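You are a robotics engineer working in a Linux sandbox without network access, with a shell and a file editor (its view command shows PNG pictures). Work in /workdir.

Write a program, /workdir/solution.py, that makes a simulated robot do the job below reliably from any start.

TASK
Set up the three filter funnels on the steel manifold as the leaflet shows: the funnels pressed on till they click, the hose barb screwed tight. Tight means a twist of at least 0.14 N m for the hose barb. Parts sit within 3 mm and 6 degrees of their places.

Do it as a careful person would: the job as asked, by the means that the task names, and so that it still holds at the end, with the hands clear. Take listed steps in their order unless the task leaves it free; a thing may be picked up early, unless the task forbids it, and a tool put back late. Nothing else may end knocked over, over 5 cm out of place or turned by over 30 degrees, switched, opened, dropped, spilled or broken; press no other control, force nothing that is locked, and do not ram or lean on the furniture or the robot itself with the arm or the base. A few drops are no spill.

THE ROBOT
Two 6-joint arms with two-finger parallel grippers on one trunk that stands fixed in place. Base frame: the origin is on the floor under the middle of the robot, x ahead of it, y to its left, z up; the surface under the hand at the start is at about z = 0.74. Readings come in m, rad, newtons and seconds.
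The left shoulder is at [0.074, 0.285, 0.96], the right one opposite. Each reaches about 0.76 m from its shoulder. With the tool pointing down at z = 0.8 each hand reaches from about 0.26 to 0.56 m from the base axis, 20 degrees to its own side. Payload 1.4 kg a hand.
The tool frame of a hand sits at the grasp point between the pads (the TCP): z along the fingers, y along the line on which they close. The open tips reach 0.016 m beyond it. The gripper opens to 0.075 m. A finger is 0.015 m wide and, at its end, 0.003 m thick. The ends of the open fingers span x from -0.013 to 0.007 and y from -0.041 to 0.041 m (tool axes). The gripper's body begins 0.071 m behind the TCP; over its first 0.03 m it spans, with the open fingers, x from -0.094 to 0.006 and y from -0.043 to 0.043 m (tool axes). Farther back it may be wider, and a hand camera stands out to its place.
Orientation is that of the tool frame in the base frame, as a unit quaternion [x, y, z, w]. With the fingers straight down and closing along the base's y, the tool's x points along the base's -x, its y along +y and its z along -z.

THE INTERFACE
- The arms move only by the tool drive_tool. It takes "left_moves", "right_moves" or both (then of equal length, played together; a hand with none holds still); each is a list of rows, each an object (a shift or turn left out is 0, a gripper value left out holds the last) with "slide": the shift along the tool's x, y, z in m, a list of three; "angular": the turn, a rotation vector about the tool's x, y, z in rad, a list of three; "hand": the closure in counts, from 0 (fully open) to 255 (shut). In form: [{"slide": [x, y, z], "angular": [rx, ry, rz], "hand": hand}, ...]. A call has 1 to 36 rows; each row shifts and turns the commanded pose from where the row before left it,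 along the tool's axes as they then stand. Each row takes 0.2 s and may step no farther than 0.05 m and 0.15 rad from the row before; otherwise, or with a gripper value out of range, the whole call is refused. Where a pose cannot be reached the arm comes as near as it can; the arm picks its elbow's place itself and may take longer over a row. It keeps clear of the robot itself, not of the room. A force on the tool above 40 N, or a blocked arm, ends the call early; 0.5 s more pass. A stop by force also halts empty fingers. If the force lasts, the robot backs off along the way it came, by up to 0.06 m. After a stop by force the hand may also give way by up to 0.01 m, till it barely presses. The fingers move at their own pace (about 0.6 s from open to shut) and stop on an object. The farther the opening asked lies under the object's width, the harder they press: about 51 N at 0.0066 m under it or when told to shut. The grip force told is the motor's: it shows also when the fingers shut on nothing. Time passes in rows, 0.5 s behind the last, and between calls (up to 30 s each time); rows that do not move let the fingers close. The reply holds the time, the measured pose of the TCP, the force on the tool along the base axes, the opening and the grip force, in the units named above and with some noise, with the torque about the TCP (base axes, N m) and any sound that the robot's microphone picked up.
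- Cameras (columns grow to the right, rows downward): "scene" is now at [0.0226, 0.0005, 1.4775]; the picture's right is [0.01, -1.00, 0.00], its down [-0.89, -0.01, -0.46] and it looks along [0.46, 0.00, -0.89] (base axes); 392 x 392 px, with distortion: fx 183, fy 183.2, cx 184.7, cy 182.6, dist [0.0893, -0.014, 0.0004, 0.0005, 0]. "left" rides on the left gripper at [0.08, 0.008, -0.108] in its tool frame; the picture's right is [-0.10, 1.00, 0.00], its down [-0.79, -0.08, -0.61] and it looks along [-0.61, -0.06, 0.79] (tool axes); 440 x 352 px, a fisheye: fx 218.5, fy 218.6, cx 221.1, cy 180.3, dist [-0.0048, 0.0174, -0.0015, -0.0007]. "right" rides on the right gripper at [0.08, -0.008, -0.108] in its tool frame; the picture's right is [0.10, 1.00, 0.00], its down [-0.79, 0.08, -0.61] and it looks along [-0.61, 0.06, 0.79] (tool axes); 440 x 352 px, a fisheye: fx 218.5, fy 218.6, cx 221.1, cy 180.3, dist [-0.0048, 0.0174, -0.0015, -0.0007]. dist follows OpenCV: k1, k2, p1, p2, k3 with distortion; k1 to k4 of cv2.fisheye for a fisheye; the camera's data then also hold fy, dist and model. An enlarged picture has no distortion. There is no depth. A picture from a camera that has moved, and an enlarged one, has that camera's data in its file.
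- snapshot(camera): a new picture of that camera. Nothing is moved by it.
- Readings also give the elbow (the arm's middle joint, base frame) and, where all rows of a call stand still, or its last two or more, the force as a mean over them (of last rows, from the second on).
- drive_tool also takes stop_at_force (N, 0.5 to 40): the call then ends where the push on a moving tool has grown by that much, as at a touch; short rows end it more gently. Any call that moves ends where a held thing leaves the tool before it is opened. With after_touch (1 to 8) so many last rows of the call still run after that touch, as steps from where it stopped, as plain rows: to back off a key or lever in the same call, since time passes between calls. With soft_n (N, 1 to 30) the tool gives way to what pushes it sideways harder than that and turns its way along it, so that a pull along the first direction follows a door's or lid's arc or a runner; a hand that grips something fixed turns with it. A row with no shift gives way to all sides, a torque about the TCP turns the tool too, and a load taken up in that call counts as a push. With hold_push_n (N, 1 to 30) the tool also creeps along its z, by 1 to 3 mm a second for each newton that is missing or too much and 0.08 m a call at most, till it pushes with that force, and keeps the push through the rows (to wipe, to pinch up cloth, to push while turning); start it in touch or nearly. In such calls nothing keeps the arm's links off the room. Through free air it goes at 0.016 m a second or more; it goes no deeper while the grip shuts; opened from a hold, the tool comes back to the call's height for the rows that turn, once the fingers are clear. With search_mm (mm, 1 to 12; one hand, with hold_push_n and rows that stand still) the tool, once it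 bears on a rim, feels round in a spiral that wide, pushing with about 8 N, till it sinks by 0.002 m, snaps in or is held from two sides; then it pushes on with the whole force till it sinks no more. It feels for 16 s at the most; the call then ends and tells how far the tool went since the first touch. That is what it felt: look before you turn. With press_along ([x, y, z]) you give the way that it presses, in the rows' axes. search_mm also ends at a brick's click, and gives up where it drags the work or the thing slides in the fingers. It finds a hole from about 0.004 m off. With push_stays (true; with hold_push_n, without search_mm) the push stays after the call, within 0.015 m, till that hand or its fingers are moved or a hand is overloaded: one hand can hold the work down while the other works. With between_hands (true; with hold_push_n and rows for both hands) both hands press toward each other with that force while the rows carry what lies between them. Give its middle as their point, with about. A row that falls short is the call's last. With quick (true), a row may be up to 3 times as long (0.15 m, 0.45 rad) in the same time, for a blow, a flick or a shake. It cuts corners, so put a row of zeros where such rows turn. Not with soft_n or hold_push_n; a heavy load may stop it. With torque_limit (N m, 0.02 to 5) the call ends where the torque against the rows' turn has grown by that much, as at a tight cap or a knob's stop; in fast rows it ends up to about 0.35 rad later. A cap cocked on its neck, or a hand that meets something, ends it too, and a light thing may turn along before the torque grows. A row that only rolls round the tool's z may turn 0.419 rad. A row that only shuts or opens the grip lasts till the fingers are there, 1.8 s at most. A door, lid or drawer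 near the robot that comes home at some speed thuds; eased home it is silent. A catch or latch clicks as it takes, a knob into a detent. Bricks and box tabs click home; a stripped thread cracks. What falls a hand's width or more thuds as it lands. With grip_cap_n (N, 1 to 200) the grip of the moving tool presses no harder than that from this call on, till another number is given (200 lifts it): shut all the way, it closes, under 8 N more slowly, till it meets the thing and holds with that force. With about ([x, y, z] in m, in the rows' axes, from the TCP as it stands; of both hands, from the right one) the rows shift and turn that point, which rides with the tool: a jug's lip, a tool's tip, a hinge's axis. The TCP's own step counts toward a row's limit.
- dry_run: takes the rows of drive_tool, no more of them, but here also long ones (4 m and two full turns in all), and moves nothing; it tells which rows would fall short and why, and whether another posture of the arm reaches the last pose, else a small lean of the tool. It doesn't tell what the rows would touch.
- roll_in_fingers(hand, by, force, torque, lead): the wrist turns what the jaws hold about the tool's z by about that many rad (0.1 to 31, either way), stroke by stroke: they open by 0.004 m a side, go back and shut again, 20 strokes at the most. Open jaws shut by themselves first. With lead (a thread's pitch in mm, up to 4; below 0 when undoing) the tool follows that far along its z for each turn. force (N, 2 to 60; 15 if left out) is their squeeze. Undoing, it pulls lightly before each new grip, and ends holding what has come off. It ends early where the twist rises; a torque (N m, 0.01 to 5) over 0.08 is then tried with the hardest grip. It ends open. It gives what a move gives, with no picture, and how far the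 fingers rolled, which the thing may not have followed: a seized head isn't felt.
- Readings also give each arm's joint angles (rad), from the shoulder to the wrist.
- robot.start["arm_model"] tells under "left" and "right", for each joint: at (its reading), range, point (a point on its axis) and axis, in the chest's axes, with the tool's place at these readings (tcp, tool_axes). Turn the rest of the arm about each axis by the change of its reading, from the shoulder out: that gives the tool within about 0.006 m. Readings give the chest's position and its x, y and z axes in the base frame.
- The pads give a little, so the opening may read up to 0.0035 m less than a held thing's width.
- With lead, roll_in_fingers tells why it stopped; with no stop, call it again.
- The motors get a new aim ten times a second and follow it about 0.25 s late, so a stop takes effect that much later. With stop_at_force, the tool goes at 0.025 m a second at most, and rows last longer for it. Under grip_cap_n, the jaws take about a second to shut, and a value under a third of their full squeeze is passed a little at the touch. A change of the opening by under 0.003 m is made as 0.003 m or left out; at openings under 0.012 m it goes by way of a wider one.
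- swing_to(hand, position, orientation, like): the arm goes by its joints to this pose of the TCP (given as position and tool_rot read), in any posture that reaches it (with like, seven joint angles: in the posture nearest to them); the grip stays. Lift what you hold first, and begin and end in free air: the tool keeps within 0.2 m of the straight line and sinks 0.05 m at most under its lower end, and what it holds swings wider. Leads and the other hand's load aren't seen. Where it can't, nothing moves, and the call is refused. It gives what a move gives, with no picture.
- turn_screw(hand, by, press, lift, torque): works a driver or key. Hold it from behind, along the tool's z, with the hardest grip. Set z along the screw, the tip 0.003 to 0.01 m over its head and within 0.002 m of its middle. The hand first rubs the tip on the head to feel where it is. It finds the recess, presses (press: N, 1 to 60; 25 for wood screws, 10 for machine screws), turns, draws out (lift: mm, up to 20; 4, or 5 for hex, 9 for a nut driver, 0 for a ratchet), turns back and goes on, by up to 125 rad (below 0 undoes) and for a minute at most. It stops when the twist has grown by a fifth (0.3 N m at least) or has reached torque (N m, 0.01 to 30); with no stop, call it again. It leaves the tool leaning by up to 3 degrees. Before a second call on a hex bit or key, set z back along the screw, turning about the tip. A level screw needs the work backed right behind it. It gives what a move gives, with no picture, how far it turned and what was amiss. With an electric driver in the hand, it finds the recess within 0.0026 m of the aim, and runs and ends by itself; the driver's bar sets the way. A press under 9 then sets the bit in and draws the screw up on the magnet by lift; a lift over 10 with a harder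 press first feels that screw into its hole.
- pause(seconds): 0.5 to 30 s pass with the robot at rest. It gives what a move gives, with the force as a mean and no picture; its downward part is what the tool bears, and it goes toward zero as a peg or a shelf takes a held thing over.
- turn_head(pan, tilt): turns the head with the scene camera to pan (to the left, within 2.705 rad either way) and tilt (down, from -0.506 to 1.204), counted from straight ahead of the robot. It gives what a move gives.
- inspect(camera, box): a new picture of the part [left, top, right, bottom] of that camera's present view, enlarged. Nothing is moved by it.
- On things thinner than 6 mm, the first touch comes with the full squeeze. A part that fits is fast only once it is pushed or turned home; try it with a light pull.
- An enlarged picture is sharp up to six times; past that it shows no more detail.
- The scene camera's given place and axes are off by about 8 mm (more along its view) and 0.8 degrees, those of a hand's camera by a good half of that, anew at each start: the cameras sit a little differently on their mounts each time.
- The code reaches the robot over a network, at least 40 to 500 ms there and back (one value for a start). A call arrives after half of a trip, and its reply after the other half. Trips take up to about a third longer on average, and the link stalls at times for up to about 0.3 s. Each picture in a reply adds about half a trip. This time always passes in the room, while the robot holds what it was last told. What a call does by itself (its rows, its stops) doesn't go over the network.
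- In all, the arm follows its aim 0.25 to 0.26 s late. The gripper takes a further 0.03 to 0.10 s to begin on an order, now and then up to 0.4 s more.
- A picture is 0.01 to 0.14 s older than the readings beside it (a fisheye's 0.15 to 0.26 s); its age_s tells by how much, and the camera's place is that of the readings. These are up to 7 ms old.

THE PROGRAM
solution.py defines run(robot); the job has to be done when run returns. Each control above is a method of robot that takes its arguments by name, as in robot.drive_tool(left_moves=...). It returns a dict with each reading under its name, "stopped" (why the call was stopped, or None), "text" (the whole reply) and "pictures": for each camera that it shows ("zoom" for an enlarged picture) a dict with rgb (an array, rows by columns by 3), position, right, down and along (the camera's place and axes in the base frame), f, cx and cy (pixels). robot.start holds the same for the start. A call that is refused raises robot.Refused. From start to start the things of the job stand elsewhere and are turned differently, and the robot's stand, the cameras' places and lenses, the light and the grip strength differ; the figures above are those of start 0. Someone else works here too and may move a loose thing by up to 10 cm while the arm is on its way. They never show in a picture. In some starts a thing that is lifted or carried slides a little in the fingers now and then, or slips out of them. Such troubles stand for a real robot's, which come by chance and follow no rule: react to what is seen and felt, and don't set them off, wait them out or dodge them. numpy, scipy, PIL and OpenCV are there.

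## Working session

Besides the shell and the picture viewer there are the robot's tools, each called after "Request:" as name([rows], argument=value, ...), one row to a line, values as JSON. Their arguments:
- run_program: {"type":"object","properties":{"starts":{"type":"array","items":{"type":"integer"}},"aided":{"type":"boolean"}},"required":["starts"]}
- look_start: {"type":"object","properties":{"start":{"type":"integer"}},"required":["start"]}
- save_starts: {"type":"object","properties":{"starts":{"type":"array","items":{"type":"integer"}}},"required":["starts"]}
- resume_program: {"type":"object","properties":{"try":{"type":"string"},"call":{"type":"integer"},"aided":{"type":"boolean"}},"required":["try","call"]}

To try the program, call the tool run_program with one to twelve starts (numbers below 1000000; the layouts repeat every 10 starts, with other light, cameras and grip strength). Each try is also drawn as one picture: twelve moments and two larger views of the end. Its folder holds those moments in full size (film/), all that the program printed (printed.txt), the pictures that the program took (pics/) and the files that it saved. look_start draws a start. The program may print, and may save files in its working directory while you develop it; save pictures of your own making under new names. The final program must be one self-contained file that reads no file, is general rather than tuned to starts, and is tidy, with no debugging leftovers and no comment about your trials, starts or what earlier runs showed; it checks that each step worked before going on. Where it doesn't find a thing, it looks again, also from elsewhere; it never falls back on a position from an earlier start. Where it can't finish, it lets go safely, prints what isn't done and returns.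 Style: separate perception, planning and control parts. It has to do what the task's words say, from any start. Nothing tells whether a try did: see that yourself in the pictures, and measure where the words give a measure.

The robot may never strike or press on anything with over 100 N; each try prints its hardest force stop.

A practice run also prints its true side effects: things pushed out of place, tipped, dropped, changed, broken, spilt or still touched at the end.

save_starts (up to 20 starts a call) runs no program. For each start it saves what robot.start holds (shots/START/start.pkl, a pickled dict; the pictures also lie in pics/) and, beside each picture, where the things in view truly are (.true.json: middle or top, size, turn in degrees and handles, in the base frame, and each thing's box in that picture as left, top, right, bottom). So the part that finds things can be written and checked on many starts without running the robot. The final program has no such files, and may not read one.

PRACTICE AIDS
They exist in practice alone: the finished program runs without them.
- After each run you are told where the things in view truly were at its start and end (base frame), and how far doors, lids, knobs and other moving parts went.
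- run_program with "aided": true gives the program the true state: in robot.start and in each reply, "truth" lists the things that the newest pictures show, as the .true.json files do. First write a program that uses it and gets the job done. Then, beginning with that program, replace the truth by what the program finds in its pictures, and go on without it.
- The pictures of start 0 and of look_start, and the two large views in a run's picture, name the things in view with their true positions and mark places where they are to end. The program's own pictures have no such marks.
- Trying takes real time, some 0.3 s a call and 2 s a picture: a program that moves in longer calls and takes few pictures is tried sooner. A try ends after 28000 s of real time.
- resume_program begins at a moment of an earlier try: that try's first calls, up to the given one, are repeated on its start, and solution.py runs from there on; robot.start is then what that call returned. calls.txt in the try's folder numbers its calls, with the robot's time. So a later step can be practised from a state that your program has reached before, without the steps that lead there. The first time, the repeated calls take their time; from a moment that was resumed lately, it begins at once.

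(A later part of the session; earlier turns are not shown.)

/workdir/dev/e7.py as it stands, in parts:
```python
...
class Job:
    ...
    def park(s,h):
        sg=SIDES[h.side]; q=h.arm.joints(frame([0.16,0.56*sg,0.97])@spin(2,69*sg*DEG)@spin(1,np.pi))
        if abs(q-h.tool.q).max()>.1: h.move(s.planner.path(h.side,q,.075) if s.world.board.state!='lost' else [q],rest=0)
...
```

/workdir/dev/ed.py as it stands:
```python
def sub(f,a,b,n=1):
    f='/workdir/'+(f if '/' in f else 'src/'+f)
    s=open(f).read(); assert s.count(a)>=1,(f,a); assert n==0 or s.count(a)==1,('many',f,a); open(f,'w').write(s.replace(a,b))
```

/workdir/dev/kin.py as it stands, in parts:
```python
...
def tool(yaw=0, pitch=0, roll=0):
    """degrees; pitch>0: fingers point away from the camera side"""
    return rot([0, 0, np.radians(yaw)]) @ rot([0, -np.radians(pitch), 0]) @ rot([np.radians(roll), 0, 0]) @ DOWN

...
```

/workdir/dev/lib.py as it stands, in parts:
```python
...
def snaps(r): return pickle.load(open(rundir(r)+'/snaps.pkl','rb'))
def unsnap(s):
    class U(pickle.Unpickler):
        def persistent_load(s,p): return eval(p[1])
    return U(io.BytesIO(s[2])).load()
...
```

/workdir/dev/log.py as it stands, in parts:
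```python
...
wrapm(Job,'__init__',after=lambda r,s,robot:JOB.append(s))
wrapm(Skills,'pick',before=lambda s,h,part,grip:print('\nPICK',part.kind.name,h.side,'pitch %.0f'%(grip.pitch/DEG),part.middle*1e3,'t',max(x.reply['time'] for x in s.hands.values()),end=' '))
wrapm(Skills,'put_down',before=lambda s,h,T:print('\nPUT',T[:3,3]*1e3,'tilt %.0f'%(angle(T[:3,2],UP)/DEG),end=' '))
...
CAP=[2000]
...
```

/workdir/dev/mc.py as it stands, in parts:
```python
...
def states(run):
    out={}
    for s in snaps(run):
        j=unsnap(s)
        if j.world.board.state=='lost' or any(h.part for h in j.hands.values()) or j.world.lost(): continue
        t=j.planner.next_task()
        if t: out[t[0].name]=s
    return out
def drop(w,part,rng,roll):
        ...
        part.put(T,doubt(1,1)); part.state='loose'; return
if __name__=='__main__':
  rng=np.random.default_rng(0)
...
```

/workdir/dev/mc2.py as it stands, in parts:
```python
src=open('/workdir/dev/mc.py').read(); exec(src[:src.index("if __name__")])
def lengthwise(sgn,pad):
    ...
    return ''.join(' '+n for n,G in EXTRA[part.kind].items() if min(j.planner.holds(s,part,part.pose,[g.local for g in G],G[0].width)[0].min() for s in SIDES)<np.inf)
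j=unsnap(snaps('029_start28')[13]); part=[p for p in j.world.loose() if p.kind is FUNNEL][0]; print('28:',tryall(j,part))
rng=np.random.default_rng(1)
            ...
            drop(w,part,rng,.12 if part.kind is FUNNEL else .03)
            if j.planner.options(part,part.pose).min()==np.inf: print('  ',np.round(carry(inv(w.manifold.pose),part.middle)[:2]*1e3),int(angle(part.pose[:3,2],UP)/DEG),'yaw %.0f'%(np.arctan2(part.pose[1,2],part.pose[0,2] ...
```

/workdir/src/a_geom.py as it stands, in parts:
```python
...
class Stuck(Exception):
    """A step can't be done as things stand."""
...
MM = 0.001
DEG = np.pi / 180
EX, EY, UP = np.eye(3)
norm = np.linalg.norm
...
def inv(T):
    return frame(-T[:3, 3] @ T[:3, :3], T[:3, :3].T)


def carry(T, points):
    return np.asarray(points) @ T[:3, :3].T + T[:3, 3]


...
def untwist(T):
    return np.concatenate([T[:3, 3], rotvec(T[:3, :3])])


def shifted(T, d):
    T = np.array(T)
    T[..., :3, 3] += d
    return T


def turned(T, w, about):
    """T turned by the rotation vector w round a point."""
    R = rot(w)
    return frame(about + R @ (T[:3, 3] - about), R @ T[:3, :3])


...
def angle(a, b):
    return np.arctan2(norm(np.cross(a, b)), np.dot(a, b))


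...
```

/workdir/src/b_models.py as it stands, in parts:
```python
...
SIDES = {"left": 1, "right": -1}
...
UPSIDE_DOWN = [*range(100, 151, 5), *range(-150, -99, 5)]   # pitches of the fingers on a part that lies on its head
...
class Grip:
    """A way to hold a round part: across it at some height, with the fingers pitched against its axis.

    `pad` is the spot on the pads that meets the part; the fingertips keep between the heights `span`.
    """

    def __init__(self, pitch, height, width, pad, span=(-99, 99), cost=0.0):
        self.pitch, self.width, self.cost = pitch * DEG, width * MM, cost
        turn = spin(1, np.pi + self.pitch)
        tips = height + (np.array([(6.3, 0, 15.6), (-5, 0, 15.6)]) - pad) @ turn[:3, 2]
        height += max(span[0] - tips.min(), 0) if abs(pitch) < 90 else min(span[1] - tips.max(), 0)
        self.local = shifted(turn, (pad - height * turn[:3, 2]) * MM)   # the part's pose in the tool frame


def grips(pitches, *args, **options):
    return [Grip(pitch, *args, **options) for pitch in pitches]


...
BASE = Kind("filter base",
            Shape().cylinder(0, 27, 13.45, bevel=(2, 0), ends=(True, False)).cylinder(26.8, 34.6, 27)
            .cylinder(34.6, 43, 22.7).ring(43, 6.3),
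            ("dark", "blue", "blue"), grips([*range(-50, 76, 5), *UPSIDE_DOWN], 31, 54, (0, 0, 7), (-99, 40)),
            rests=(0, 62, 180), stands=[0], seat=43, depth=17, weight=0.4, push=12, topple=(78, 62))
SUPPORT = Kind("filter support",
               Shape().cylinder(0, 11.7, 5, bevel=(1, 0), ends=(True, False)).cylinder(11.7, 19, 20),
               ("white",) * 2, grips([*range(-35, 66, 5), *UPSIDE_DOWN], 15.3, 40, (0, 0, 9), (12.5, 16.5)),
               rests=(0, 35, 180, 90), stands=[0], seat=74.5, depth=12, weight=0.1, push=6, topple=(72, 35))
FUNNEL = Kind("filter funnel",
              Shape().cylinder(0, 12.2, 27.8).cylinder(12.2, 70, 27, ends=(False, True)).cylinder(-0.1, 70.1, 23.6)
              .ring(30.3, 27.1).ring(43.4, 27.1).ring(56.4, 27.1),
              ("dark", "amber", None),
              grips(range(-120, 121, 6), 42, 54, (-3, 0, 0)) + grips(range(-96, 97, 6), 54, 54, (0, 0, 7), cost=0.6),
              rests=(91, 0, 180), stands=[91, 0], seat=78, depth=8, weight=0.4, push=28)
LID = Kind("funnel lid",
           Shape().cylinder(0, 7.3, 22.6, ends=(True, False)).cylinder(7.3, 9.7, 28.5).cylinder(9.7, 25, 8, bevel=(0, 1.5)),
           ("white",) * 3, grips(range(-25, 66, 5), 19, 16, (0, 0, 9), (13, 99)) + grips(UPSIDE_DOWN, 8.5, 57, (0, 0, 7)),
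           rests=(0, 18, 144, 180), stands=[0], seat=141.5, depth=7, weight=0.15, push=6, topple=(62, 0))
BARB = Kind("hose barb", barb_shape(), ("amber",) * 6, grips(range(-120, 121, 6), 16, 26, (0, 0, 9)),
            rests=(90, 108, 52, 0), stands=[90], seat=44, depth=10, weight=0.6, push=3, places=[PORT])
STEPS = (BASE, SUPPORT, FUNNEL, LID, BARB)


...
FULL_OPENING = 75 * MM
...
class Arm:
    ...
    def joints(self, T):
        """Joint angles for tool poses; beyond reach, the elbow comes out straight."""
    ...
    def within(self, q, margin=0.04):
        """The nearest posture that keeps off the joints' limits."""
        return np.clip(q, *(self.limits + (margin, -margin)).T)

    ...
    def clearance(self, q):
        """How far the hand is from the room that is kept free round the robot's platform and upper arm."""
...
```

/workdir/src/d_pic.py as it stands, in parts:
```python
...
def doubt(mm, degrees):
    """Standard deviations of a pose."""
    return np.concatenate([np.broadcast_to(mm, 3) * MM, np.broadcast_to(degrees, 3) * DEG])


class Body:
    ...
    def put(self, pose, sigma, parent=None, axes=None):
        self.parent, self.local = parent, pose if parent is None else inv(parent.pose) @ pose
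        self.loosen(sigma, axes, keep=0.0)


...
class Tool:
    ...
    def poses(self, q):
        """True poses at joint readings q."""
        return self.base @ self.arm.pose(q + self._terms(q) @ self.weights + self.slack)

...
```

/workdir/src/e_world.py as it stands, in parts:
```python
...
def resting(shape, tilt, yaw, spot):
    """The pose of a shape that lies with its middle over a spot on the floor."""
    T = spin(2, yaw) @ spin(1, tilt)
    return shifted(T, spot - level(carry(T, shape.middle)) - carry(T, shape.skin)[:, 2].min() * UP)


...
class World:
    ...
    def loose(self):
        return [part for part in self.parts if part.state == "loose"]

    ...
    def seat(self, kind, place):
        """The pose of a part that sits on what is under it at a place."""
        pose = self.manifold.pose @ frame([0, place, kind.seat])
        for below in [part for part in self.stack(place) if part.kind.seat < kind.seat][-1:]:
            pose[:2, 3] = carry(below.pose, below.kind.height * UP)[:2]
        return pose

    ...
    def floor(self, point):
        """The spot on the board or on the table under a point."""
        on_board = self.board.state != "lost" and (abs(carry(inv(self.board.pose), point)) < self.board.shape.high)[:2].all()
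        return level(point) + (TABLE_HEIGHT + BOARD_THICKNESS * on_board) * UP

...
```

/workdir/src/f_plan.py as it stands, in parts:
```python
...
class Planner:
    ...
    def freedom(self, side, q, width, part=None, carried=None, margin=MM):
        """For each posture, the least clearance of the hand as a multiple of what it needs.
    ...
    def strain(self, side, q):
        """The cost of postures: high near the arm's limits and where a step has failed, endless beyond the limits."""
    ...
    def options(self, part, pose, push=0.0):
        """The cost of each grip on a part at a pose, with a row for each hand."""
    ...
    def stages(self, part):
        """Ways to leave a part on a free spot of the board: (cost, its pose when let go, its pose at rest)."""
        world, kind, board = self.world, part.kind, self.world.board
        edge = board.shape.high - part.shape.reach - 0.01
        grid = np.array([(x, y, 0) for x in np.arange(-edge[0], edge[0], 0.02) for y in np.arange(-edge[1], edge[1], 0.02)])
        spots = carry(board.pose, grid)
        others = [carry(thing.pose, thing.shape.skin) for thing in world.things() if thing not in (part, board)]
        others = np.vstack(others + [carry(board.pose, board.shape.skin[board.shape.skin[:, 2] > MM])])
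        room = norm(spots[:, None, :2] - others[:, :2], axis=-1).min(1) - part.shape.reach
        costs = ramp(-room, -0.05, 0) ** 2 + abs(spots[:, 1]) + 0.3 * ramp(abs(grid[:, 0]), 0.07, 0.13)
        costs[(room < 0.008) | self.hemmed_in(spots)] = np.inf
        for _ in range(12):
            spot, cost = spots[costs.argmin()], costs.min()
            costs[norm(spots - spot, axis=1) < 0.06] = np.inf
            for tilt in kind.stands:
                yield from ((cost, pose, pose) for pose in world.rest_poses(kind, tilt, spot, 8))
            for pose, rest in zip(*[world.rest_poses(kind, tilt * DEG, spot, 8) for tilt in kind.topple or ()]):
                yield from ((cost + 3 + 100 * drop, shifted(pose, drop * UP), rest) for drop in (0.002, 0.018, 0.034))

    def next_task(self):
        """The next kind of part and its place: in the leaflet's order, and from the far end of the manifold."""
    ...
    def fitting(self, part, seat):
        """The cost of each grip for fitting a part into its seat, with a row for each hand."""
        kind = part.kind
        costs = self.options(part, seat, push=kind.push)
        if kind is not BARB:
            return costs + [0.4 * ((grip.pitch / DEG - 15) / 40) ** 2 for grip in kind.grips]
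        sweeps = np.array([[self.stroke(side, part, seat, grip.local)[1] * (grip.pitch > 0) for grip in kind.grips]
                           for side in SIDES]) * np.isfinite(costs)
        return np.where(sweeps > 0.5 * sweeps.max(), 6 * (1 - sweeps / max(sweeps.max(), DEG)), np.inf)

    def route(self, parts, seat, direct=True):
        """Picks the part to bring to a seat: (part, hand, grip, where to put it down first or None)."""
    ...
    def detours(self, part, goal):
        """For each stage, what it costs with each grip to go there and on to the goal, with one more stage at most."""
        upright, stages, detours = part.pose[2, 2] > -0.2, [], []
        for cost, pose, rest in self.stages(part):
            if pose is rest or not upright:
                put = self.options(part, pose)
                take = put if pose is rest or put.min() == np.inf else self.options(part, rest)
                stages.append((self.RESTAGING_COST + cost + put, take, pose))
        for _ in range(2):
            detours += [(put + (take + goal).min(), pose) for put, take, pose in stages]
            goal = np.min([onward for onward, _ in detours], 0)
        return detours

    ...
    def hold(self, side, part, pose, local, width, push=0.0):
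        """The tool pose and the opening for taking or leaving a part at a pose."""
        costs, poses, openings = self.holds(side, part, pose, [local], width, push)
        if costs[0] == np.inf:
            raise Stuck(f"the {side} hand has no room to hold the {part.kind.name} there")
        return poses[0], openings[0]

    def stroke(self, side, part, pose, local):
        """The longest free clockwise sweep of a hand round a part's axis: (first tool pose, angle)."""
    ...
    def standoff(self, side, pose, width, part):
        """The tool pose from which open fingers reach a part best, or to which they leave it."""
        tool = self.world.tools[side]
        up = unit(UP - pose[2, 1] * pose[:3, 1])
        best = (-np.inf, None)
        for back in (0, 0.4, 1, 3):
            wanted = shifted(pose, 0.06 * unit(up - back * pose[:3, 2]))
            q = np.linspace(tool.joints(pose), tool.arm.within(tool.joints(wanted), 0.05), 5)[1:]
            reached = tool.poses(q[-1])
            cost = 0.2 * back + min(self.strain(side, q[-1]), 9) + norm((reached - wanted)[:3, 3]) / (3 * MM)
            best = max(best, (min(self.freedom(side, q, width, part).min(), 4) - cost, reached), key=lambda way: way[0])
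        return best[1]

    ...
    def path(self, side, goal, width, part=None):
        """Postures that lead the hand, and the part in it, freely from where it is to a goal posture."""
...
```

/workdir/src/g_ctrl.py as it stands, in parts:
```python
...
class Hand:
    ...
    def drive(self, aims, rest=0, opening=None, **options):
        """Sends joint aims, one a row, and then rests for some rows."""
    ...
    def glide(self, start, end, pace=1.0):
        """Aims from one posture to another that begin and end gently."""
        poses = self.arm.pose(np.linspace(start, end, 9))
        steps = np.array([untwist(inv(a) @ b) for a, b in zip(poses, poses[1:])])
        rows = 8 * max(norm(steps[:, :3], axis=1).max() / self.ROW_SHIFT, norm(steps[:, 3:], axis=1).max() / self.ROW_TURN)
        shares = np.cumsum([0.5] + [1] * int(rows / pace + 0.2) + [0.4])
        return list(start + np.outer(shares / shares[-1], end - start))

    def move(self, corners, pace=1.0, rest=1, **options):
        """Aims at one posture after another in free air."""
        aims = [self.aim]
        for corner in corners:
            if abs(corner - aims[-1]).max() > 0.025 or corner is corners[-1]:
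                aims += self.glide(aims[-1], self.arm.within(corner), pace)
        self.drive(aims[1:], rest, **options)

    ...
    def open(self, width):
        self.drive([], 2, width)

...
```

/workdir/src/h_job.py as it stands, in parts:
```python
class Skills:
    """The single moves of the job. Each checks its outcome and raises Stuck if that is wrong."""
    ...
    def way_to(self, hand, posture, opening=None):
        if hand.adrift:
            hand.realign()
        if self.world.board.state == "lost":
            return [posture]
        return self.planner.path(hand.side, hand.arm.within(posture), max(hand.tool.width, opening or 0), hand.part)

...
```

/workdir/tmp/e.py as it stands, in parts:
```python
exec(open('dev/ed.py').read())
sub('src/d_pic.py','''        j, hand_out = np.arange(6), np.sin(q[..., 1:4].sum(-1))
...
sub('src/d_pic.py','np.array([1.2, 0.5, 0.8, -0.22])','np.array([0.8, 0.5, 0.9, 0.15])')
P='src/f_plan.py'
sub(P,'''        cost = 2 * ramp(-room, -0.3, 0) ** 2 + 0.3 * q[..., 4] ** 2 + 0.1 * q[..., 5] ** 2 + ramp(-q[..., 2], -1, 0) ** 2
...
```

```bash
cd /workdir && cat > tmp/e2.py <<'E'
exec(open('dev/ed.py').read())
sub('src/b_models.py','''    `pad` is the spot on the pads that meets the part; the fingertips keep between the heights `span`.
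    """

    def __init__(self, pitch, height, width, pad, span=(-99, 99), cost=0.0):
        self.pitch, self.width, self.cost = pitch * DEG, width * MM, cost
''','''    `pad` is the spot on the pads that meets the part; the fingertips keep between the heights `span`.
    A spare grip only serves to get a part out of a tight spot.
    """

    def __init__(self, pitch, height, width, pad=(0, 0, 9), span=(-99, 99), cost=0.0, spare=False):
        self.pitch, self.width, self.cost, self.spare = pitch * DEG, width * MM, cost + 4 * spare, spare
''')
sub('src/b_models.py','''            ("dark", "blue", "blue"), grips([*range(-50, 76, 5), *UPSIDE_DOWN], 31, 54, (0, 0, 7), (-99, 40)),
            rests=(0, 62, 180), stands=[0],''','''            ("dark", "blue", "blue"),
            grips([*range(-50, 76, 5), *UPSIDE_DOWN], 31, 54, (0, 0, 7), (-99, 40))
            + grips(range(130, 271, 10), 11, 27, spare=True),
            rests=(0, 62, 180), stands=[0, 62],''')
sub('src/b_models.py','''               ("white",) * 2, grips([*range(-35, 66, 5), *UPSIDE_DOWN], 15.3, 40, (0, 0, 9), (12.5, 16.5)),
''','''               ("white",) * 2,
               grips([*range(-35, 66, 5), *UPSIDE_DOWN], 15.3, 40, span=(12.5, 16.5))
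               + grips(range(135, 226, 15), 3, 10, (0, 0, 11), spare=True),
''')
sub('src/b_models.py','''grips(range(-96, 97, 6), 54, 54, (0, 0, 7), cost=0.6),
''','''grips(range(-96, 97, 6), 54, 54, (0, 0, 7), cost=0.6)
              + grips(range(-135, 136, 15), 62, 54, (0, 0, 7), spare=True)
              + grips(range(45, 316, 15), 7, 55.6, (0, 0, 7), spare=True),
''')
sub('src/b_models.py','grips(range(-25, 66, 5), 19, 16, (0, 0, 9), (13, 99))','grips(range(-25, 66, 5), 19, 16, span=(13, 99))')
sub('src/b_models.py','''("amber",) * 6, grips(range(-120, 121, 6), 16, 26, (0, 0, 9)),
''','''("amber",) * 6,
            grips(range(-120, 121, 6), 16, 26) + grips(range(-60, 106, 15), 37, 10, spare=True)
            + grips(range(135, 226, 15), 2.5, 10, (0, 0, 11), spare=True),
''')
sub('src/f_plan.py','''        costs = self.options(part, seat, push=kind.push)
        if kind is not BARB:
            return costs + [0.4 * ((grip.pitch / DEG - 15) / 40) ** 2 for grip in kind.grips]
        sweeps = np.array([[self.stroke(side, part, seat, grip.local)[1] * (grip.pitch > 0) for grip in kind.grips]
                           for side in SIDES]) * np.isfinite(costs)
''','''        costs = self.options(part, seat, push=kind.push) + [np.inf if grip.spare else 0 for grip in kind.grips]
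        if kind is not BARB:
            return costs + [0.4 * ((grip.pitch / DEG - 15) / 40) ** 2 for grip in kind.grips]
        sweeps = np.array([[self.stroke(side, part, seat, grip.local)[1] if grip.pitch > 0 and cost < np.inf else 0
                            for grip, cost in zip(kind.grips, row)] for side, row in zip(SIDES, costs)])
''')
sub('src/f_plan.py','''            best = max(best, (min(self.freedom(side, q, width, part).min(), 4) - cost, reached), key=lambda way: way[0])
''','''            free = min(self.freedom(side, q, width, part).min(), 4) + min(self.freedom(side, q, width).min(), 1)
            best = max(best, (free - cost, reached), key=lambda way: way[0])
''')
E
python3 tmp/e2.py; grep -n "abs(pitch) < 90" src/b_models.py
cat > dev/mc3.py <<'E'
src=open('/workdir/dev/mc.py').read(); exec(src[:src.index("if __name__")])
def go(j,part):
    t0=time.time(); k,pl=j.planner.next_task()
    try:
        p,side,g,stage=j.planner.route([part],j.world.seat(k,pl))
        pose,op=j.planner.hold(side,part,part.pose,g.local,g.width); so=j.planner.standoff(side,pose,FULL_OPENING,part)
        j.planner.path(side,j.world.tools[side].arm.within(j.world.tools[side].joints(so)),FULL_OPENING)
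        r='%s p%.0f w%.0f spare %s op %.0f stage %s'%(side,g.pitch/DEG,g.width*1e3,g.spare,op*1e3,stage is not None and int(angle(stage[:3,2],UP)/DEG))
    except Stuck as e: r='!!!!!!!! '+str(e)[:22]
    print('  ',np.round(carry(inv(j.world.manifold.pose),part.middle)[:2]*1e3),int(angle(part.pose[:3,2],UP)/DEG),'yaw %.0f'%(np.arctan2(part.pose[1,2],part.pose[0,2])/DEG),r,'%.0fs'%(time.time()-t0),flush=True)
j=unsnap(snaps('029_start28')[13]); go(j,[p for p in j.world.loose() if p.kind is FUNNEL][0])
rng=np.random.default_rng(int(sys.argv[2]))
for name,s in states(sys.argv[1]).items():
    if sys.argv[4:] and name.split()[-1] not in sys.argv[4:]: continue
    j=unsnap(s); w=j.world; part=[p for p in w.loose() if p.kind.name==name][0]; print(name)
    for i in range(int(sys.argv[3])):
        drop(w,part,rng,.12 if part.kind is FUNNEL else .03)
        if carry(inv(w.manifold.pose),part.middle)[0]>0 and abs(carry(inv(w.manifold.pose),part.middle)[1])<.16 and part.kind not in (BASE,SUPPORT): continue
        go(j,part)
E
(OMP_NUM_THREADS=1 timeout 570 python3 dev/mc3.py 029_start21 1 20 base support funnel > tmp/m1.txt 2>&1 &  OMP_NUM_THREADS=1 timeout 570 python3 dev/mc3.py 029_start21 2 20 lid barb > tmp/m2.txt 2>&1; wait); cat tmp/m1.txt tmp/m2.txt
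```

```text
25:        height += max(span[0] - tips.min(), 0) if abs(pitch) < 90 else min(span[1] - tips.max(), 0)
   [ -37. -201.] 91 yaw 105 right p255 w56 spare True op 74 stage 91 46s
filter base
   [  86. -221.] 62 yaw -18 right p100 w54 spare False op 72 stage 62 21s
   [  -2. -326.] 0 yaw 0 right p15 w54 spare False op 72 stage False 0s
   [-89. 176.] 62 yaw 109 right p65 w54 spare False op 72 stage False 0s
   [ 56. 294.] 0 yaw 0 left p45 w54 spare False op 72 stage False 0s
   [-111. -269.] 62 yaw -11 right p45 w54 spare False op 72 stage False 0s
   [  73. -349.] 62 yaw -170 right p-25 w54 spare False op 72 stage False 0s
   [ 71. 113.] 62 yaw -77 left p105 w54 spare False op 61 stage 62 21s
   [  51. -245.] 0 yaw 0 right p15 w54 spare False op 72 stage False 0s
   [-137.  185.] 0 yaw 0 right p25 w54 spare False op 72 stage False 0s
   [-121.  124.] 62 yaw 64 left p45 w54 spare False op 72 stage False 0s
   [-117.  312.] 62 yaw 88 left p45 w54 spare False op 72 stage False 0s
   [ -52. -281.] 180 yaw 73 right p-135 w54 spare False op 72 stage 78 120s
   [-109. -112.] 0 yaw 0 right p15 w54 spare False op 72 stage False 0s
   [68. 80.] 180 yaw -180 left p230 w27 spare True op 45 stage 78 118s
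   [ -26. -225.] 62 yaw 48 right p55 w54 spare False op 72 stage False 0s
   [ -44. -276.] 62 yaw -13 right p55 w54 spare False op 72 stage False 0s
   [  44. -106.] 180 yaw -9 right p230 w27 spare True op 45 stage 78 117s
   [  72. -242.] 0 yaw 0 right p30 w54 spare False op 72 stage False 0s
   [-103.   56.] 180 yaw 137 right p-135 w54 spare False op 72 stage 78 122s
   [ -43. -304.] 62 yaw 178 right p-15 w54 spare False op 72 stage False 0s
   [ -37. -201.] 91 yaw 105 right p255 w56 spare True op 74 stage 91 44s
funnel lid
   [-82. 167.] 180 yaw 33 !!!!!!!! no way was found to br 17s
   [  14. -216.] 17 yaw 20 right p40 w16 spare False op 34 stage False 0s
   [-56. 110.] 18 yaw 152 right p40 w16 spare False op 34 stage False 1s
   [-68.  15.] 0 yaw 0 right p45 w16 spare False op 34 stage False 1s
   [-99. 235.] 180 yaw 170 !!!!!!!! no way was found to br 17s
   [-123. -285.] 144 yaw 73 right p110 w57 spare False op 75 stage 62 17s
   [-20. 233.] 180 yaw -128 !!!!!!!! no way was found to br 16s
   [-63.  27.] 18 yaw -50 left p65 w16 spare False op 34 stage False 1s
   [-182. -311.] 0 yaw 0 right p40 w16 spare False op 34 stage False 0s
   [ 83. 228.] 144 yaw 139 left p-100 w57 spare False op 75 stage 62 17s
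   [-155. -220.] 180 yaw 65 !!!!!!!! no way was found to br 17s
   [-176. -347.] 144 yaw -60 right p110 w57 spare False op 75 stage 62 17s
   [-38. -45.] 0 yaw 0 !!!!!!!! no way was found to br 1s
   [-13. 287.] 144 yaw 82 left p110 w57 spare False op 75 stage 62 17s
   [  -2. -309.] 144 yaw 107 right p-100 w57 spare False op 75 stage 62 17s
   [  60. -328.] 180 yaw 107 !!!!!!!! no way was found to br 16s
   [  32. -245.] 0 yaw 0 right p40 w16 spare False op 34 stage False 0s
hose barb
   [-80. -30.] 52 yaw 2 right p90 w26 spare False op 44 stage 90 24s
   [-96. -45.] 0 yaw 0 right p48 w26 spare False op 44 stage False 1s
   [-95. 284.] 108 yaw -14 left p135 w10 spare True op 28 stage 90 23s
   [-127.   26.] 108 yaw -83 left p135 w10 spare True op 28 stage 90 23s
   [-157.  -29.] 52 yaw -119 right p-60 w26 spare False op 44 stage 90 23s
   [ 45. 206.] 0 yaw 0 right p48 w26 spare False op 44 stage False 23s
   [ -46. -290.] 0 yaw 0 right p42 w26 spare False op 44 stage False 1s
   [-49. -41.] 90 yaw -70 left p135 w10 spare True op 17 stage 90 24s
   [-40. 165.] 0 yaw 0 left p-45 w10 spare True op 28 stage 90 24s
   [-24. 322.] 0 yaw 0 left p-45 w10 spare True op 28 stage 90 23s
   [-34. 172.] 108 yaw 42 right p135 w10 spare True op 28 stage 90 23s
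   [  12. -259.] 52 yaw 169 right p-48 w26 spare False op 44 stage 90 23s
   [ -98. -221.] 51 yaw 141 right p-72 w26 spare False op 44 stage 90 24s
   [ -95. -147.] 0 yaw 0 right p48 w26 spare False op 44 stage False 1s
   [ 21. 265.] 108 yaw 55 left p120 w26 spare False op 44 stage 90 24s
   [  28. -262.] 90 yaw 70 right p96 w26 spare False op 44 stage 90 24s
   [ 48. 259.] 90 yaw 5 left p120 w26 spare False op 44 stage 90 26s
```

```bash
cd /workdir && cat > tmp/e3.py <<'E'
exec(open('dev/ed.py').read())
sub('src/b_models.py','cost + 4 * spare','cost + 12 * spare')
sub('src/b_models.py','''           ("white",) * 3, grips(range(-25, 66, 5), 19, 16, span=(13, 99)) + grips(UPSIDE_DOWN, 8.5, 57, (0, 0, 7)),
           rests=(0, 18, 144, 180), stands=[0],''','''           ("white",) * 3,
           grips(range(-25, 66, 5), 19, 16, span=(13, 99)) + grips(UPSIDE_DOWN, 8.5, 57, (0, 0, 7))
           + grips(range(-50, -29, 5), 21, 16, (0, 0, 13), (13, 99), spare=True),
           rests=(0, 18, 144, 180), stands=[0, 144],''')
E
python3 tmp/e3.py
cat > tmp/l.py <<'E'
src=open('/workdir/dev/mc3.py').read(); exec(src[:src.index("j=unsnap(snaps('029_start28')")])
S=states('029_start21')
j=unsnap(S['funnel lid']); w=j.world; part=[p for p in w.loose() if p.kind is LID][0]
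for x in (-42,-50,-58):
    r=[]
    for y in (-120,-100,-75,-50,-25,0,25,50,75,100,120):
        part.put(resting(LID.shape,0,0,w.floor(carry(w.manifold.pose,[x*MM,y*MM,0]))),doubt(1,1))
        r.append('%.0f'%j.planner.options(part,part.pose).min())
    print(x,r)
part.put(resting(LID.shape,np.pi,0,w.floor(carry(w.manifold.pose,[-.1,.235,0]))),doubt(1,1)); go(j,part)
j=unsnap(S['filter support']); w=j.world; part=[p for p in w.loose() if p.kind is SUPPORT][0]
for t in (180,90,35):
    part.put(resting(SUPPORT.shape,t*DEG,1,w.floor(carry(w.manifold.pose,[-.08,.07,0]))),doubt(1,1)); go(j,part)
E
OMP_NUM_THREADS=1 timeout 570 python3 tmp/l.py
```

```text
-42 ['inf', '8', '7', '7', '9', '8', '7', '2', '7', '7', '9']
-50 ['8', '8', '2', '2', '1', '8', '1', '2', '1', '8', '8']
-58 ['2', '1', '1', '2', '1', '1', '1', '1', '1', '1', '1']
   [-100.  235.] 180 yaw 0 right p-145 w57 spare False op 75 stage 144 32s
   [-80.  70.] 180 yaw 57 !!!!!!!! no way was found to br 99s
   [-80.  70.] 90 yaw 57 !!!!!!!! no way was found to br 3s
   [-80.  70.] 35 yaw 57 right p60 w40 spare False op 58 stage False 0s
```

```bash
cd /workdir && cat > tmp/l.py <<'E'
src=open('/workdir/dev/mc3.py').read(); exec(src[:src.index("j=unsnap(snaps('029_start28')")])
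S=states('029_start21')
j=unsnap(S['filter support']); w=j.world; part=[p for p in w.loose() if p.kind is SUPPORT][0]
def show(T):
    c=j.planner.options(part,T).min(0); print(' '.join('%d%s:%.1f'%(round(g.pitch/DEG),'s'*g.spare,x) for g,x in zip(part.kind.grips,c) if x<np.inf))
for xy in ((-.08,.07),(-.08,-.25)):
  for t,d in ((180,0),(90,0),(72,.002),(72,.018),(72,.034),(145,0),(120,0.002)):
    print(xy,t,d,end=': ')
    for yaw in (0,1.6,3.1) if t!=180 else (0,): show(shifted(resting(SUPPORT.shape,t*DEG,yaw,w.floor(carry(w.manifold.pose,[*xy,0]))),d*UP))
E
OMP_NUM_THREADS=1 timeout 570 python3 tmp/l.py
```

```text
(-0.08, 0.07) 180 0: 145:2.5 150:1.3 -150:0.9 -145:0.9 -140:0.9 -135:1.0 -130:2.1 150s:6.9 165s:6.2 180s:6.1 195s:6.1 210s:6.0 225s:6.3
(-0.08, 0.07) 90 0: 110:1.7 115:0.3 120:0.1 125:0.1 130:0.2 135:0.4 140:1.0 135s:6.2
100:0.1 105:0.1 110:0.1 115:0.1 120:0.2 125:0.6 130:0.9 135:1.0 140:3.4 -115:3.0 -110:1.9 -105:1.0 -100:0.7 135s:6.7

(-0.08, 0.07) 72 0.002: 100:0.1 105:0.1 110:0.1 115:0.2 120:1.1 125:2.1
-35:0.7 -30:2.2 40:3.4 45:1.4 50:1.6 55:1.9 60:0.6 65:0.2 100:0.2 105:0.3 110:0.4 115:0.5 120:1.8 -100:3.2
-35:0.1 -30:0.2 -25:0.3 -20:1.1 40:3.9 45:3.0 50:3.1 55:3.2 60:3.6
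(-0.08, 0.07) 72 0.018: 100:0.0 105:0.0 110:0.0 115:0.1 120:0.2 125:0.9 130:1.7 -100:3.5
-35:0.2 -30:0.3 -25:0.4 -20:0.5 -15:0.7 -10:1.5 -5:2.4 25:2.4 30:1.7 35:2.0 40:1.2 45:0.6 50:0.4 55:0.3 60:0.3 65:0.2 100:0.1 105:0.1 110:0.1 115:0.2 120:0.4 125:1.5 -105:3.3 -100:0.9
-35:0.1 -30:0.1 -25:0.2 -20:0.3 -15:0.5 -10:1.0 -5:1.7 0:2.4 5:2.8 10:2.4 15:2.8 20:2.7 25:2.6 30:2.2 35:1.6 40:0.7 45:0.4 50:0.3 55:0.3 60:0.4 65:0.8
(-0.08, 0.07) 72 0.034: 100:0.0 105:0.0 110:0.0 115:0.0 120:0.1 125:0.2 130:0.7 135:2.2 -110:3.4 -105:2.5 -100:2.0 135s:7.4
-35:0.2 -30:0.3 -25:0.3 -20:0.5 -15:0.6 -10:0.7 -5:1.3 0:2.3 5:1.6 10:1.7 15:1.5 20:1.0 25:0.9 30:0.5 35:0.7 40:0.5 45:0.3 50:0.2 55:0.3 60:0.3 65:0.2 100:0.1 105:0.1 110:0.1 115:0.1 120:0.2 125:0.4 130:1.4 -110:4.3 -105:1.3 -100:0.6
-35:0.1 -30:0.1 -25:0.2 -20:0.3 -15:0.4 -10:0.5 -5:0.7 0:1.0 5:1.2 10:1.1 15:0.9 20:1.1 25:0.8 30:0.5 35:0.3 40:0.2 45:0.2 50:0.3 55:0.3 60:0.4 65:0.7
(-0.08, 0.07) 145 0: -150:0.7 -145:1.1 -140:1.7 -135:2.4 -130:2.9 -125:3.7 -120:4.8 135s:7.8 150s:6.3 165s:6.2 180s:6.2 195s:6.1 210s:6.1 225s:6.3
120:2.1 125:0.7 130:0.2 135:0.2 140:0.1 145:0.1 150:0.1 -150:3.1 -145:2.5 -140:1.1 -135:0.5 -130:0.5 -125:0.5 -120:0.5 -115:0.5 -110:0.4 -105:0.3 -100:1.4 135s:6.2 150s:6.1 165s:6.1 180s:6.7 195s:7.4 210s:7.0 225s:6.1
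115:3.1 120:1.5 125:0.6 130:0.7 135:0.7 140:0.7 145:0.8 150:1.4 -125:1.9 -120:0.3 -115:0.1 -110:0.1 -105:0.1 -100:0.5 135s:6.6 150s:7.5 225s:7.9
(-0.08, 0.07) 120 0.002: 135:1.5 140:0.3 145:0.1 150:0.1 -150:1.6 -145:1.4 -140:1.5 -135:1.8 -130:1.9 -125:2.5 -120:3.5 135s:6.3 150s:6.1 165s:6.3 180s:6.7 195s:6.7 210s:6.2 225s:6.2
100:0.6 105:0.2 110:0.2 115:0.1 120:0.1 125:0.1 130:0.1 135:0.1 140:0.1 145:0.2 150:0.6 -135:2.5 -130:1.7 -125:1.2 -120:0.3 -115:0.3 -110:0.4 -105:0.4 -100:0.5 135s:6.1 150s:6.2 165s:7.1 210s:8.2 225s:6.2
100:2.0 105:1.6 110:1.8 115:2.0 -100:1.1
(-0.08, -0.25) 180 0: 145:2.3 150:1.1 -150:0.9 -145:0.9 -140:0.9 -135:0.9 -130:1.9 150s:6.5 165s:6.0 180s:6.0 195s:6.0 210s:6.0 225s:6.3
(-0.08, -0.25) 90 0: 100:0.0 105:0.0 110:0.0 115:0.0 120:0.0 125:0.0 130:0.0 135:0.1 140:0.7 135s:6.1
60:1.3 65:0.7 100:0.3 105:0.3 110:0.4 115:0.4 120:0.5 125:1.2 130:3.0 -130:2.4 -125:2.2 -120:1.6 -115:1.5 -110:0.6 -105:0.2 -100:0.2
-110:0.8 -105:0.1 -100:0.0
(-0.08, -0.25) 72 0.002: 55:0.5 60:0.0 65:0.0 100:0.0 105:0.0 110:0.0 115:0.0 120:0.7 125:1.7
-35:0.6 -30:0.8 -25:1.4 40:1.7 45:1.1 50:1.2 55:1.2 60:0.2 65:0.2 100:0.5 105:0.7 110:1.7 115:4.2 -110:2.0 -105:1.6 -100:1.5
-35:0.0 -30:0.0 -25:0.0 -20:0.7
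(-0.08, -0.25) 72 0.018: 60:0.1 65:0.0 100:0.0 105:0.0 110:0.0 115:0.0 120:0.0 125:0.5 130:1.2
-35:0.6 -30:0.7 -25:0.9 -20:1.1 -15:2.1 30:2.1 35:1.4 40:0.8 45:0.5 50:0.4 55:0.3 60:0.2 65:0.2 100:0.5 105:0.6 110:0.9 115:1.9 120:3.8 -120:2.3 -115:2.0 -110:2.0 -105:1.9 -100:1.2
-35:0.0 -30:0.0 -25:0.0 -20:0.0 -15:0.4 -10:2.1 50:1.7 55:1.5 60:2.2 65:2.3
(-0.08, -0.25) 72 0.034: 60:0.3 65:0.0 100:0.0 105:0.0 110:0.0 115:0.0 120:0.0 125:0.0 130:0.3 135:1.9 135s:7.2
-35:0.6 -30:0.8 -25:1.0 -20:1.2 -15:0.8 -10:1.6 -5:3.2 25:1.7 30:1.1 35:0.6 40:0.5 45:0.4 50:0.3 55:0.2 60:0.2 65:0.2 100:0.5 105:0.6 110:0.8 115:1.3 120:2.4 -125:2.2 -120:1.9 -115:1.6 -110:1.5 -105:0.8 -100:0.3
-35:0.0 -30:0.0 -25:0.0 -20:0.0 -15:0.1 -10:0.7 -5:2.8 50:1.7 55:1.3 60:1.5 65:1.7
(-0.08, -0.25) 145 0: 125:0.5 130:0.1 135:0.0 140:0.0 145:0.0 150:0.0 135s:6.0 150s:6.0 165s:6.0 180s:6.0 195s:6.1 210s:6.6 225s:7.8
110:3.4 115:1.7 120:0.4 125:0.3 130:0.3 135:0.2 140:0.2 145:0.2 150:0.2 -150:0.1 -145:0.1 -140:0.1 -135:0.1 -130:0.2 -125:0.2 -120:0.3 -115:0.4 -110:0.5 -105:0.8 -100:1.3 135s:6.2 150s:6.2 165s:6.2 180s:6.3 195s:6.2 210s:6.1 225s:6.1
145:4.5 -150:0.0 -145:0.0 -140:0.0 -135:0.0 -130:0.0 -125:0.0 -120:0.0 -115:0.0 -110:0.0 -105:0.0 -100:0.2 135s:7.7 150s:6.8 210s:6.0 225s:6.0
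(-0.08, -0.25) 120 0.002: 100:0.9 105:0.1 110:0.0 115:0.0 120:0.0 125:0.0 130:0.0 135:0.0 140:0.0 145:0.0 150:0.0 -135:6.5 -130:5.6 135s:6.0 150s:6.0 165s:6.0 180s:7.8 195s:8.5 210s:7.2 225s:7.8
100:0.3 105:0.2 110:0.2 115:0.2 120:0.2 125:0.2 130:0.2 135:0.3 140:0.3 145:0.4 150:0.5 -150:0.4 -145:0.3 -140:0.3 -135:0.3 -130:0.3 -125:0.2 -120:0.2 -115:0.2 -110:0.2 -105:0.2 -100:0.3 135s:6.3 150s:6.5 195s:7.9 210s:6.4 225s:6.2
-135:0.1 -130:0.0 -125:0.0 -120:0.0 -115:0.0 -110:0.0 -105:0.0 -100:0.0 225s:6.2
```

```bash
cd /workdir && cat > tmp/e4.py <<'E'
exec(open('dev/ed.py').read())
sub('src/b_models.py','topple=(72, 35)','topple=(74, 35)')
sub('src/f_plan.py','(0.002, 0.018, 0.034)','(0.002, 0.02, 0.042)')
sub('src/f_plan.py','part.pose[2, 2] > -0.2','part.pose[2, 2] > 0.2')
E
python3 tmp/e4.py
cat > tmp/l.py <<'E'
src=open('/workdir/dev/mc3.py').read(); exec(src[:src.index("j=unsnap(snaps('029_start28')")])
S=states(sys.argv[1])
j=unsnap(S['filter support']); w=j.world; part=[p for p in w.loose() if p.kind is SUPPORT][0]
for t,xy in ((180,(-.08,.07)),(90,(-.08,.07)),(180,(-.06,-.26))):
    part.put(resting(SUPPORT.shape,t*DEG,1,w.floor(carry(w.manifold.pose,[*xy,0]))),doubt(1,1)); go(j,part)
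E
(OMP_NUM_THREADS=1 timeout 570 python3 tmp/l.py 029_start21 > tmp/m1.txt 2>&1 &  OMP_NUM_THREADS=1 timeout 570 python3 dev/mc3.py 029_start22 2 22 funnel > tmp/m2.txt 2>&1; wait); cat tmp/m1.txt tmp/m2.txt
```

```text
   [-80.  70.] 180 yaw 57 right p-130 w40 spare False op 58 stage 74 101s
   [-80.  70.] 90 yaw 57 right p120 w40 spare False op 58 stage 74 109s
   [ -60. -260.] 180 yaw 57 right p-135 w40 spare False op 58 stage 74 121s
   [ -37. -201.] 91 yaw 105 right p255 w56 spare True op 74 stage 91 40s
filter funnel
   [-82. 166.] 91 yaw 33 left p72 w54 spare False op 72 stage False 39s
   [ -76. -356.] 91 yaw 156 right p-48 w54 spare False op 72 stage False 1s
   [-120. -236.] 91 yaw -176 right p-48 w54 spare False op 72 stage False 1s
   [-115.  147.] 180 yaw 170 right p240 w56 spare True op 74 stage 91 39s
   [ -36. -311.] 91 yaw 73 right p78 w54 spare False op 72 stage False 1s
   [-47.  -8.] 91 yaw 78 left p270 w56 spare True op 63 stage 91 43s
   [  37. -271.] 91 yaw 62 right p84 w54 spare False op 72 stage False 1s
   [ -23. -221.] 91 yaw 7 right p105 w56 spare True op 74 stage 91 43s
   [-58. -23.] 91 yaw -137 right p-48 w54 spare False op 72 stage False 1s
   [  85. -282.] 91 yaw 107 right p84 w54 spare False op 72 stage False 1s
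   [-162. -426.] 91 yaw -7 right p66 w54 spare False op 72 stage False 1s
   [ -61. -276.] 91 yaw 76 right p84 w54 spare False op 72 stage False 1s
   [-123.   54.] 91 yaw 103 right p84 w54 spare False op 72 stage False 1s
   [-116. -317.] 180 yaw -157 right p135 w56 spare True op 74 stage 91 53s
   [ 51. 188.] 180 yaw 19 left p135 w56 spare True op 74 stage 91 44s
   [ -73. -263.] 91 yaw -137 right p-48 w54 spare False op 72 stage False 1s
   [-74. 197.] 91 yaw -118 right p-54 w54 spare False op 72 stage False 1s
   [-52. -11.] 91 yaw -65 right p-66 w54 spare False op 61 stage False 41s
   [-103.  -86.] 91 yaw -14 right p114 w54 spare False op 72 stage 91 39s
   [-142.  293.] 91 yaw -13 left p66 w54 spare False op 72 stage False 1s
   [-211.  272.] 91 yaw -139 left p-114 w54 spare False op 72 stage 91 39s
   [ 30. 308.] 180 yaw 88 left p135 w56 spare True op 74 stage 91 38s
```

```bash
cd /workdir && cat build.py && cat > dev/mess.py <<'E'
# dev only: lets go of carried parts now and then, to exercise the recovery code
_travel=Skills.travel; DROPS={}; RNG=[]
CAP[0]=3000
def _travel2(s,hand,pose,opening=None):
    if not RNG: RNG.append(np.random.default_rng(int(s.world.lenses['scene'].rgb.sum())))
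    rng=RNG[0]; part=hand.part
    if part is not None and norm((pose-hand.tool.pose)[:2,3])>.1 and DROPS.get(part.kind,0)<1 and rng.random()<(.5 if part.kind is not BARB else .6):
        DROPS[part.kind]=1
        for o in s.hands.values():
            if o is not hand: s.park(o)
        aims=[hand.aim]
        for c in s.way_to(hand,hand.tool.joints(pose)): aims+=hand.glide(aims[-1],hand.arm.within(c))
        tumble=part.kind in (BASE,SUPPORT,LID) and rng.random()<.7
        k=int(len(aims)*rng.uniform(.25,.6 if tumble else .8))
        if tumble:
            hand.drive(aims[1:k],1); t=hand.tool
            T=np.array([shifted(turned(t.pose,rng.normal(size=3)*1.1,t.pose[:3,3]),rng.uniform(-.04,.05)*UP) for _ in range(1500)]); q=t.joints(T)
            ok=np.flatnonzero((s.planner.strain(hand.side,q)<4)&(abs(q-t.q).max(1)<2.2))
            for i in sorted(ok,key=lambda i:(T[i]@part.local)[2,2])[:60]:
                way=np.linspace(t.q,q[i],14)
                if s.planner.freedom(hand.side,way,.075,part,part.local,.008).min()>1 and t.arm.clearance(way).min()>.003:
                    hand.move([q[i]]); break
            at=part.pose; hand.open(min(hand.grip.width+.025,.075))
        else:
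            a=np.array(aims[:k+3]); P=hand.arm.pose(a); st=[untwist(inv(x)@y) for x,y in zip(P,P[1:])]
            rows=[{"slide":x[:3].tolist(),"angular":x[3:].tolist()} for x in st][:36]; rows[max(len(rows)-3,0)]['hand']=int(255*(1-min((hand.grip.width+.02)/.075,1)))
            hand.robot.drive_tool(**{hand.side+'_moves':rows}); hand.aim=a[len(rows)]; hand.drive([],1); at=hand.tool.poses(a[max(len(rows)-2,0)])@part.local
        print('\nMESS',part.kind.name,'tumble' if tumble else 'slip',at[:3,3]*1e3,'tilt %.0f'%(angle(at[:3,2],UP)/DEG))
        raise Stuck('MESS')
    return _travel(s,hand,pose,opening)
Skills.travel=_travel2
E
sed -i "s/'pitch %.0f'%(grip.pitch\/DEG),part.middle\*1e3,/'pitch %.0f'%(grip.pitch\/DEG)+'S'*grip.spare+' from%.0f'%(angle(part.pose[:3,2],UP)\/DEG),part.middle*1e3,/" dev/log.py && python3 build.py log mess && python3 -c "import solution"
```

```text
import glob, sys
text = "".join(open(f).read() for f in sorted(glob.glob('/workdir/src/*.py')))
for f in sys.argv[1:]: text += "\n\n" + open('/workdir/dev/%s.py' % f).read()
open('/workdir/solution.py', 'w').write(text)
compile(text, 'solution.py', 'exec')
```

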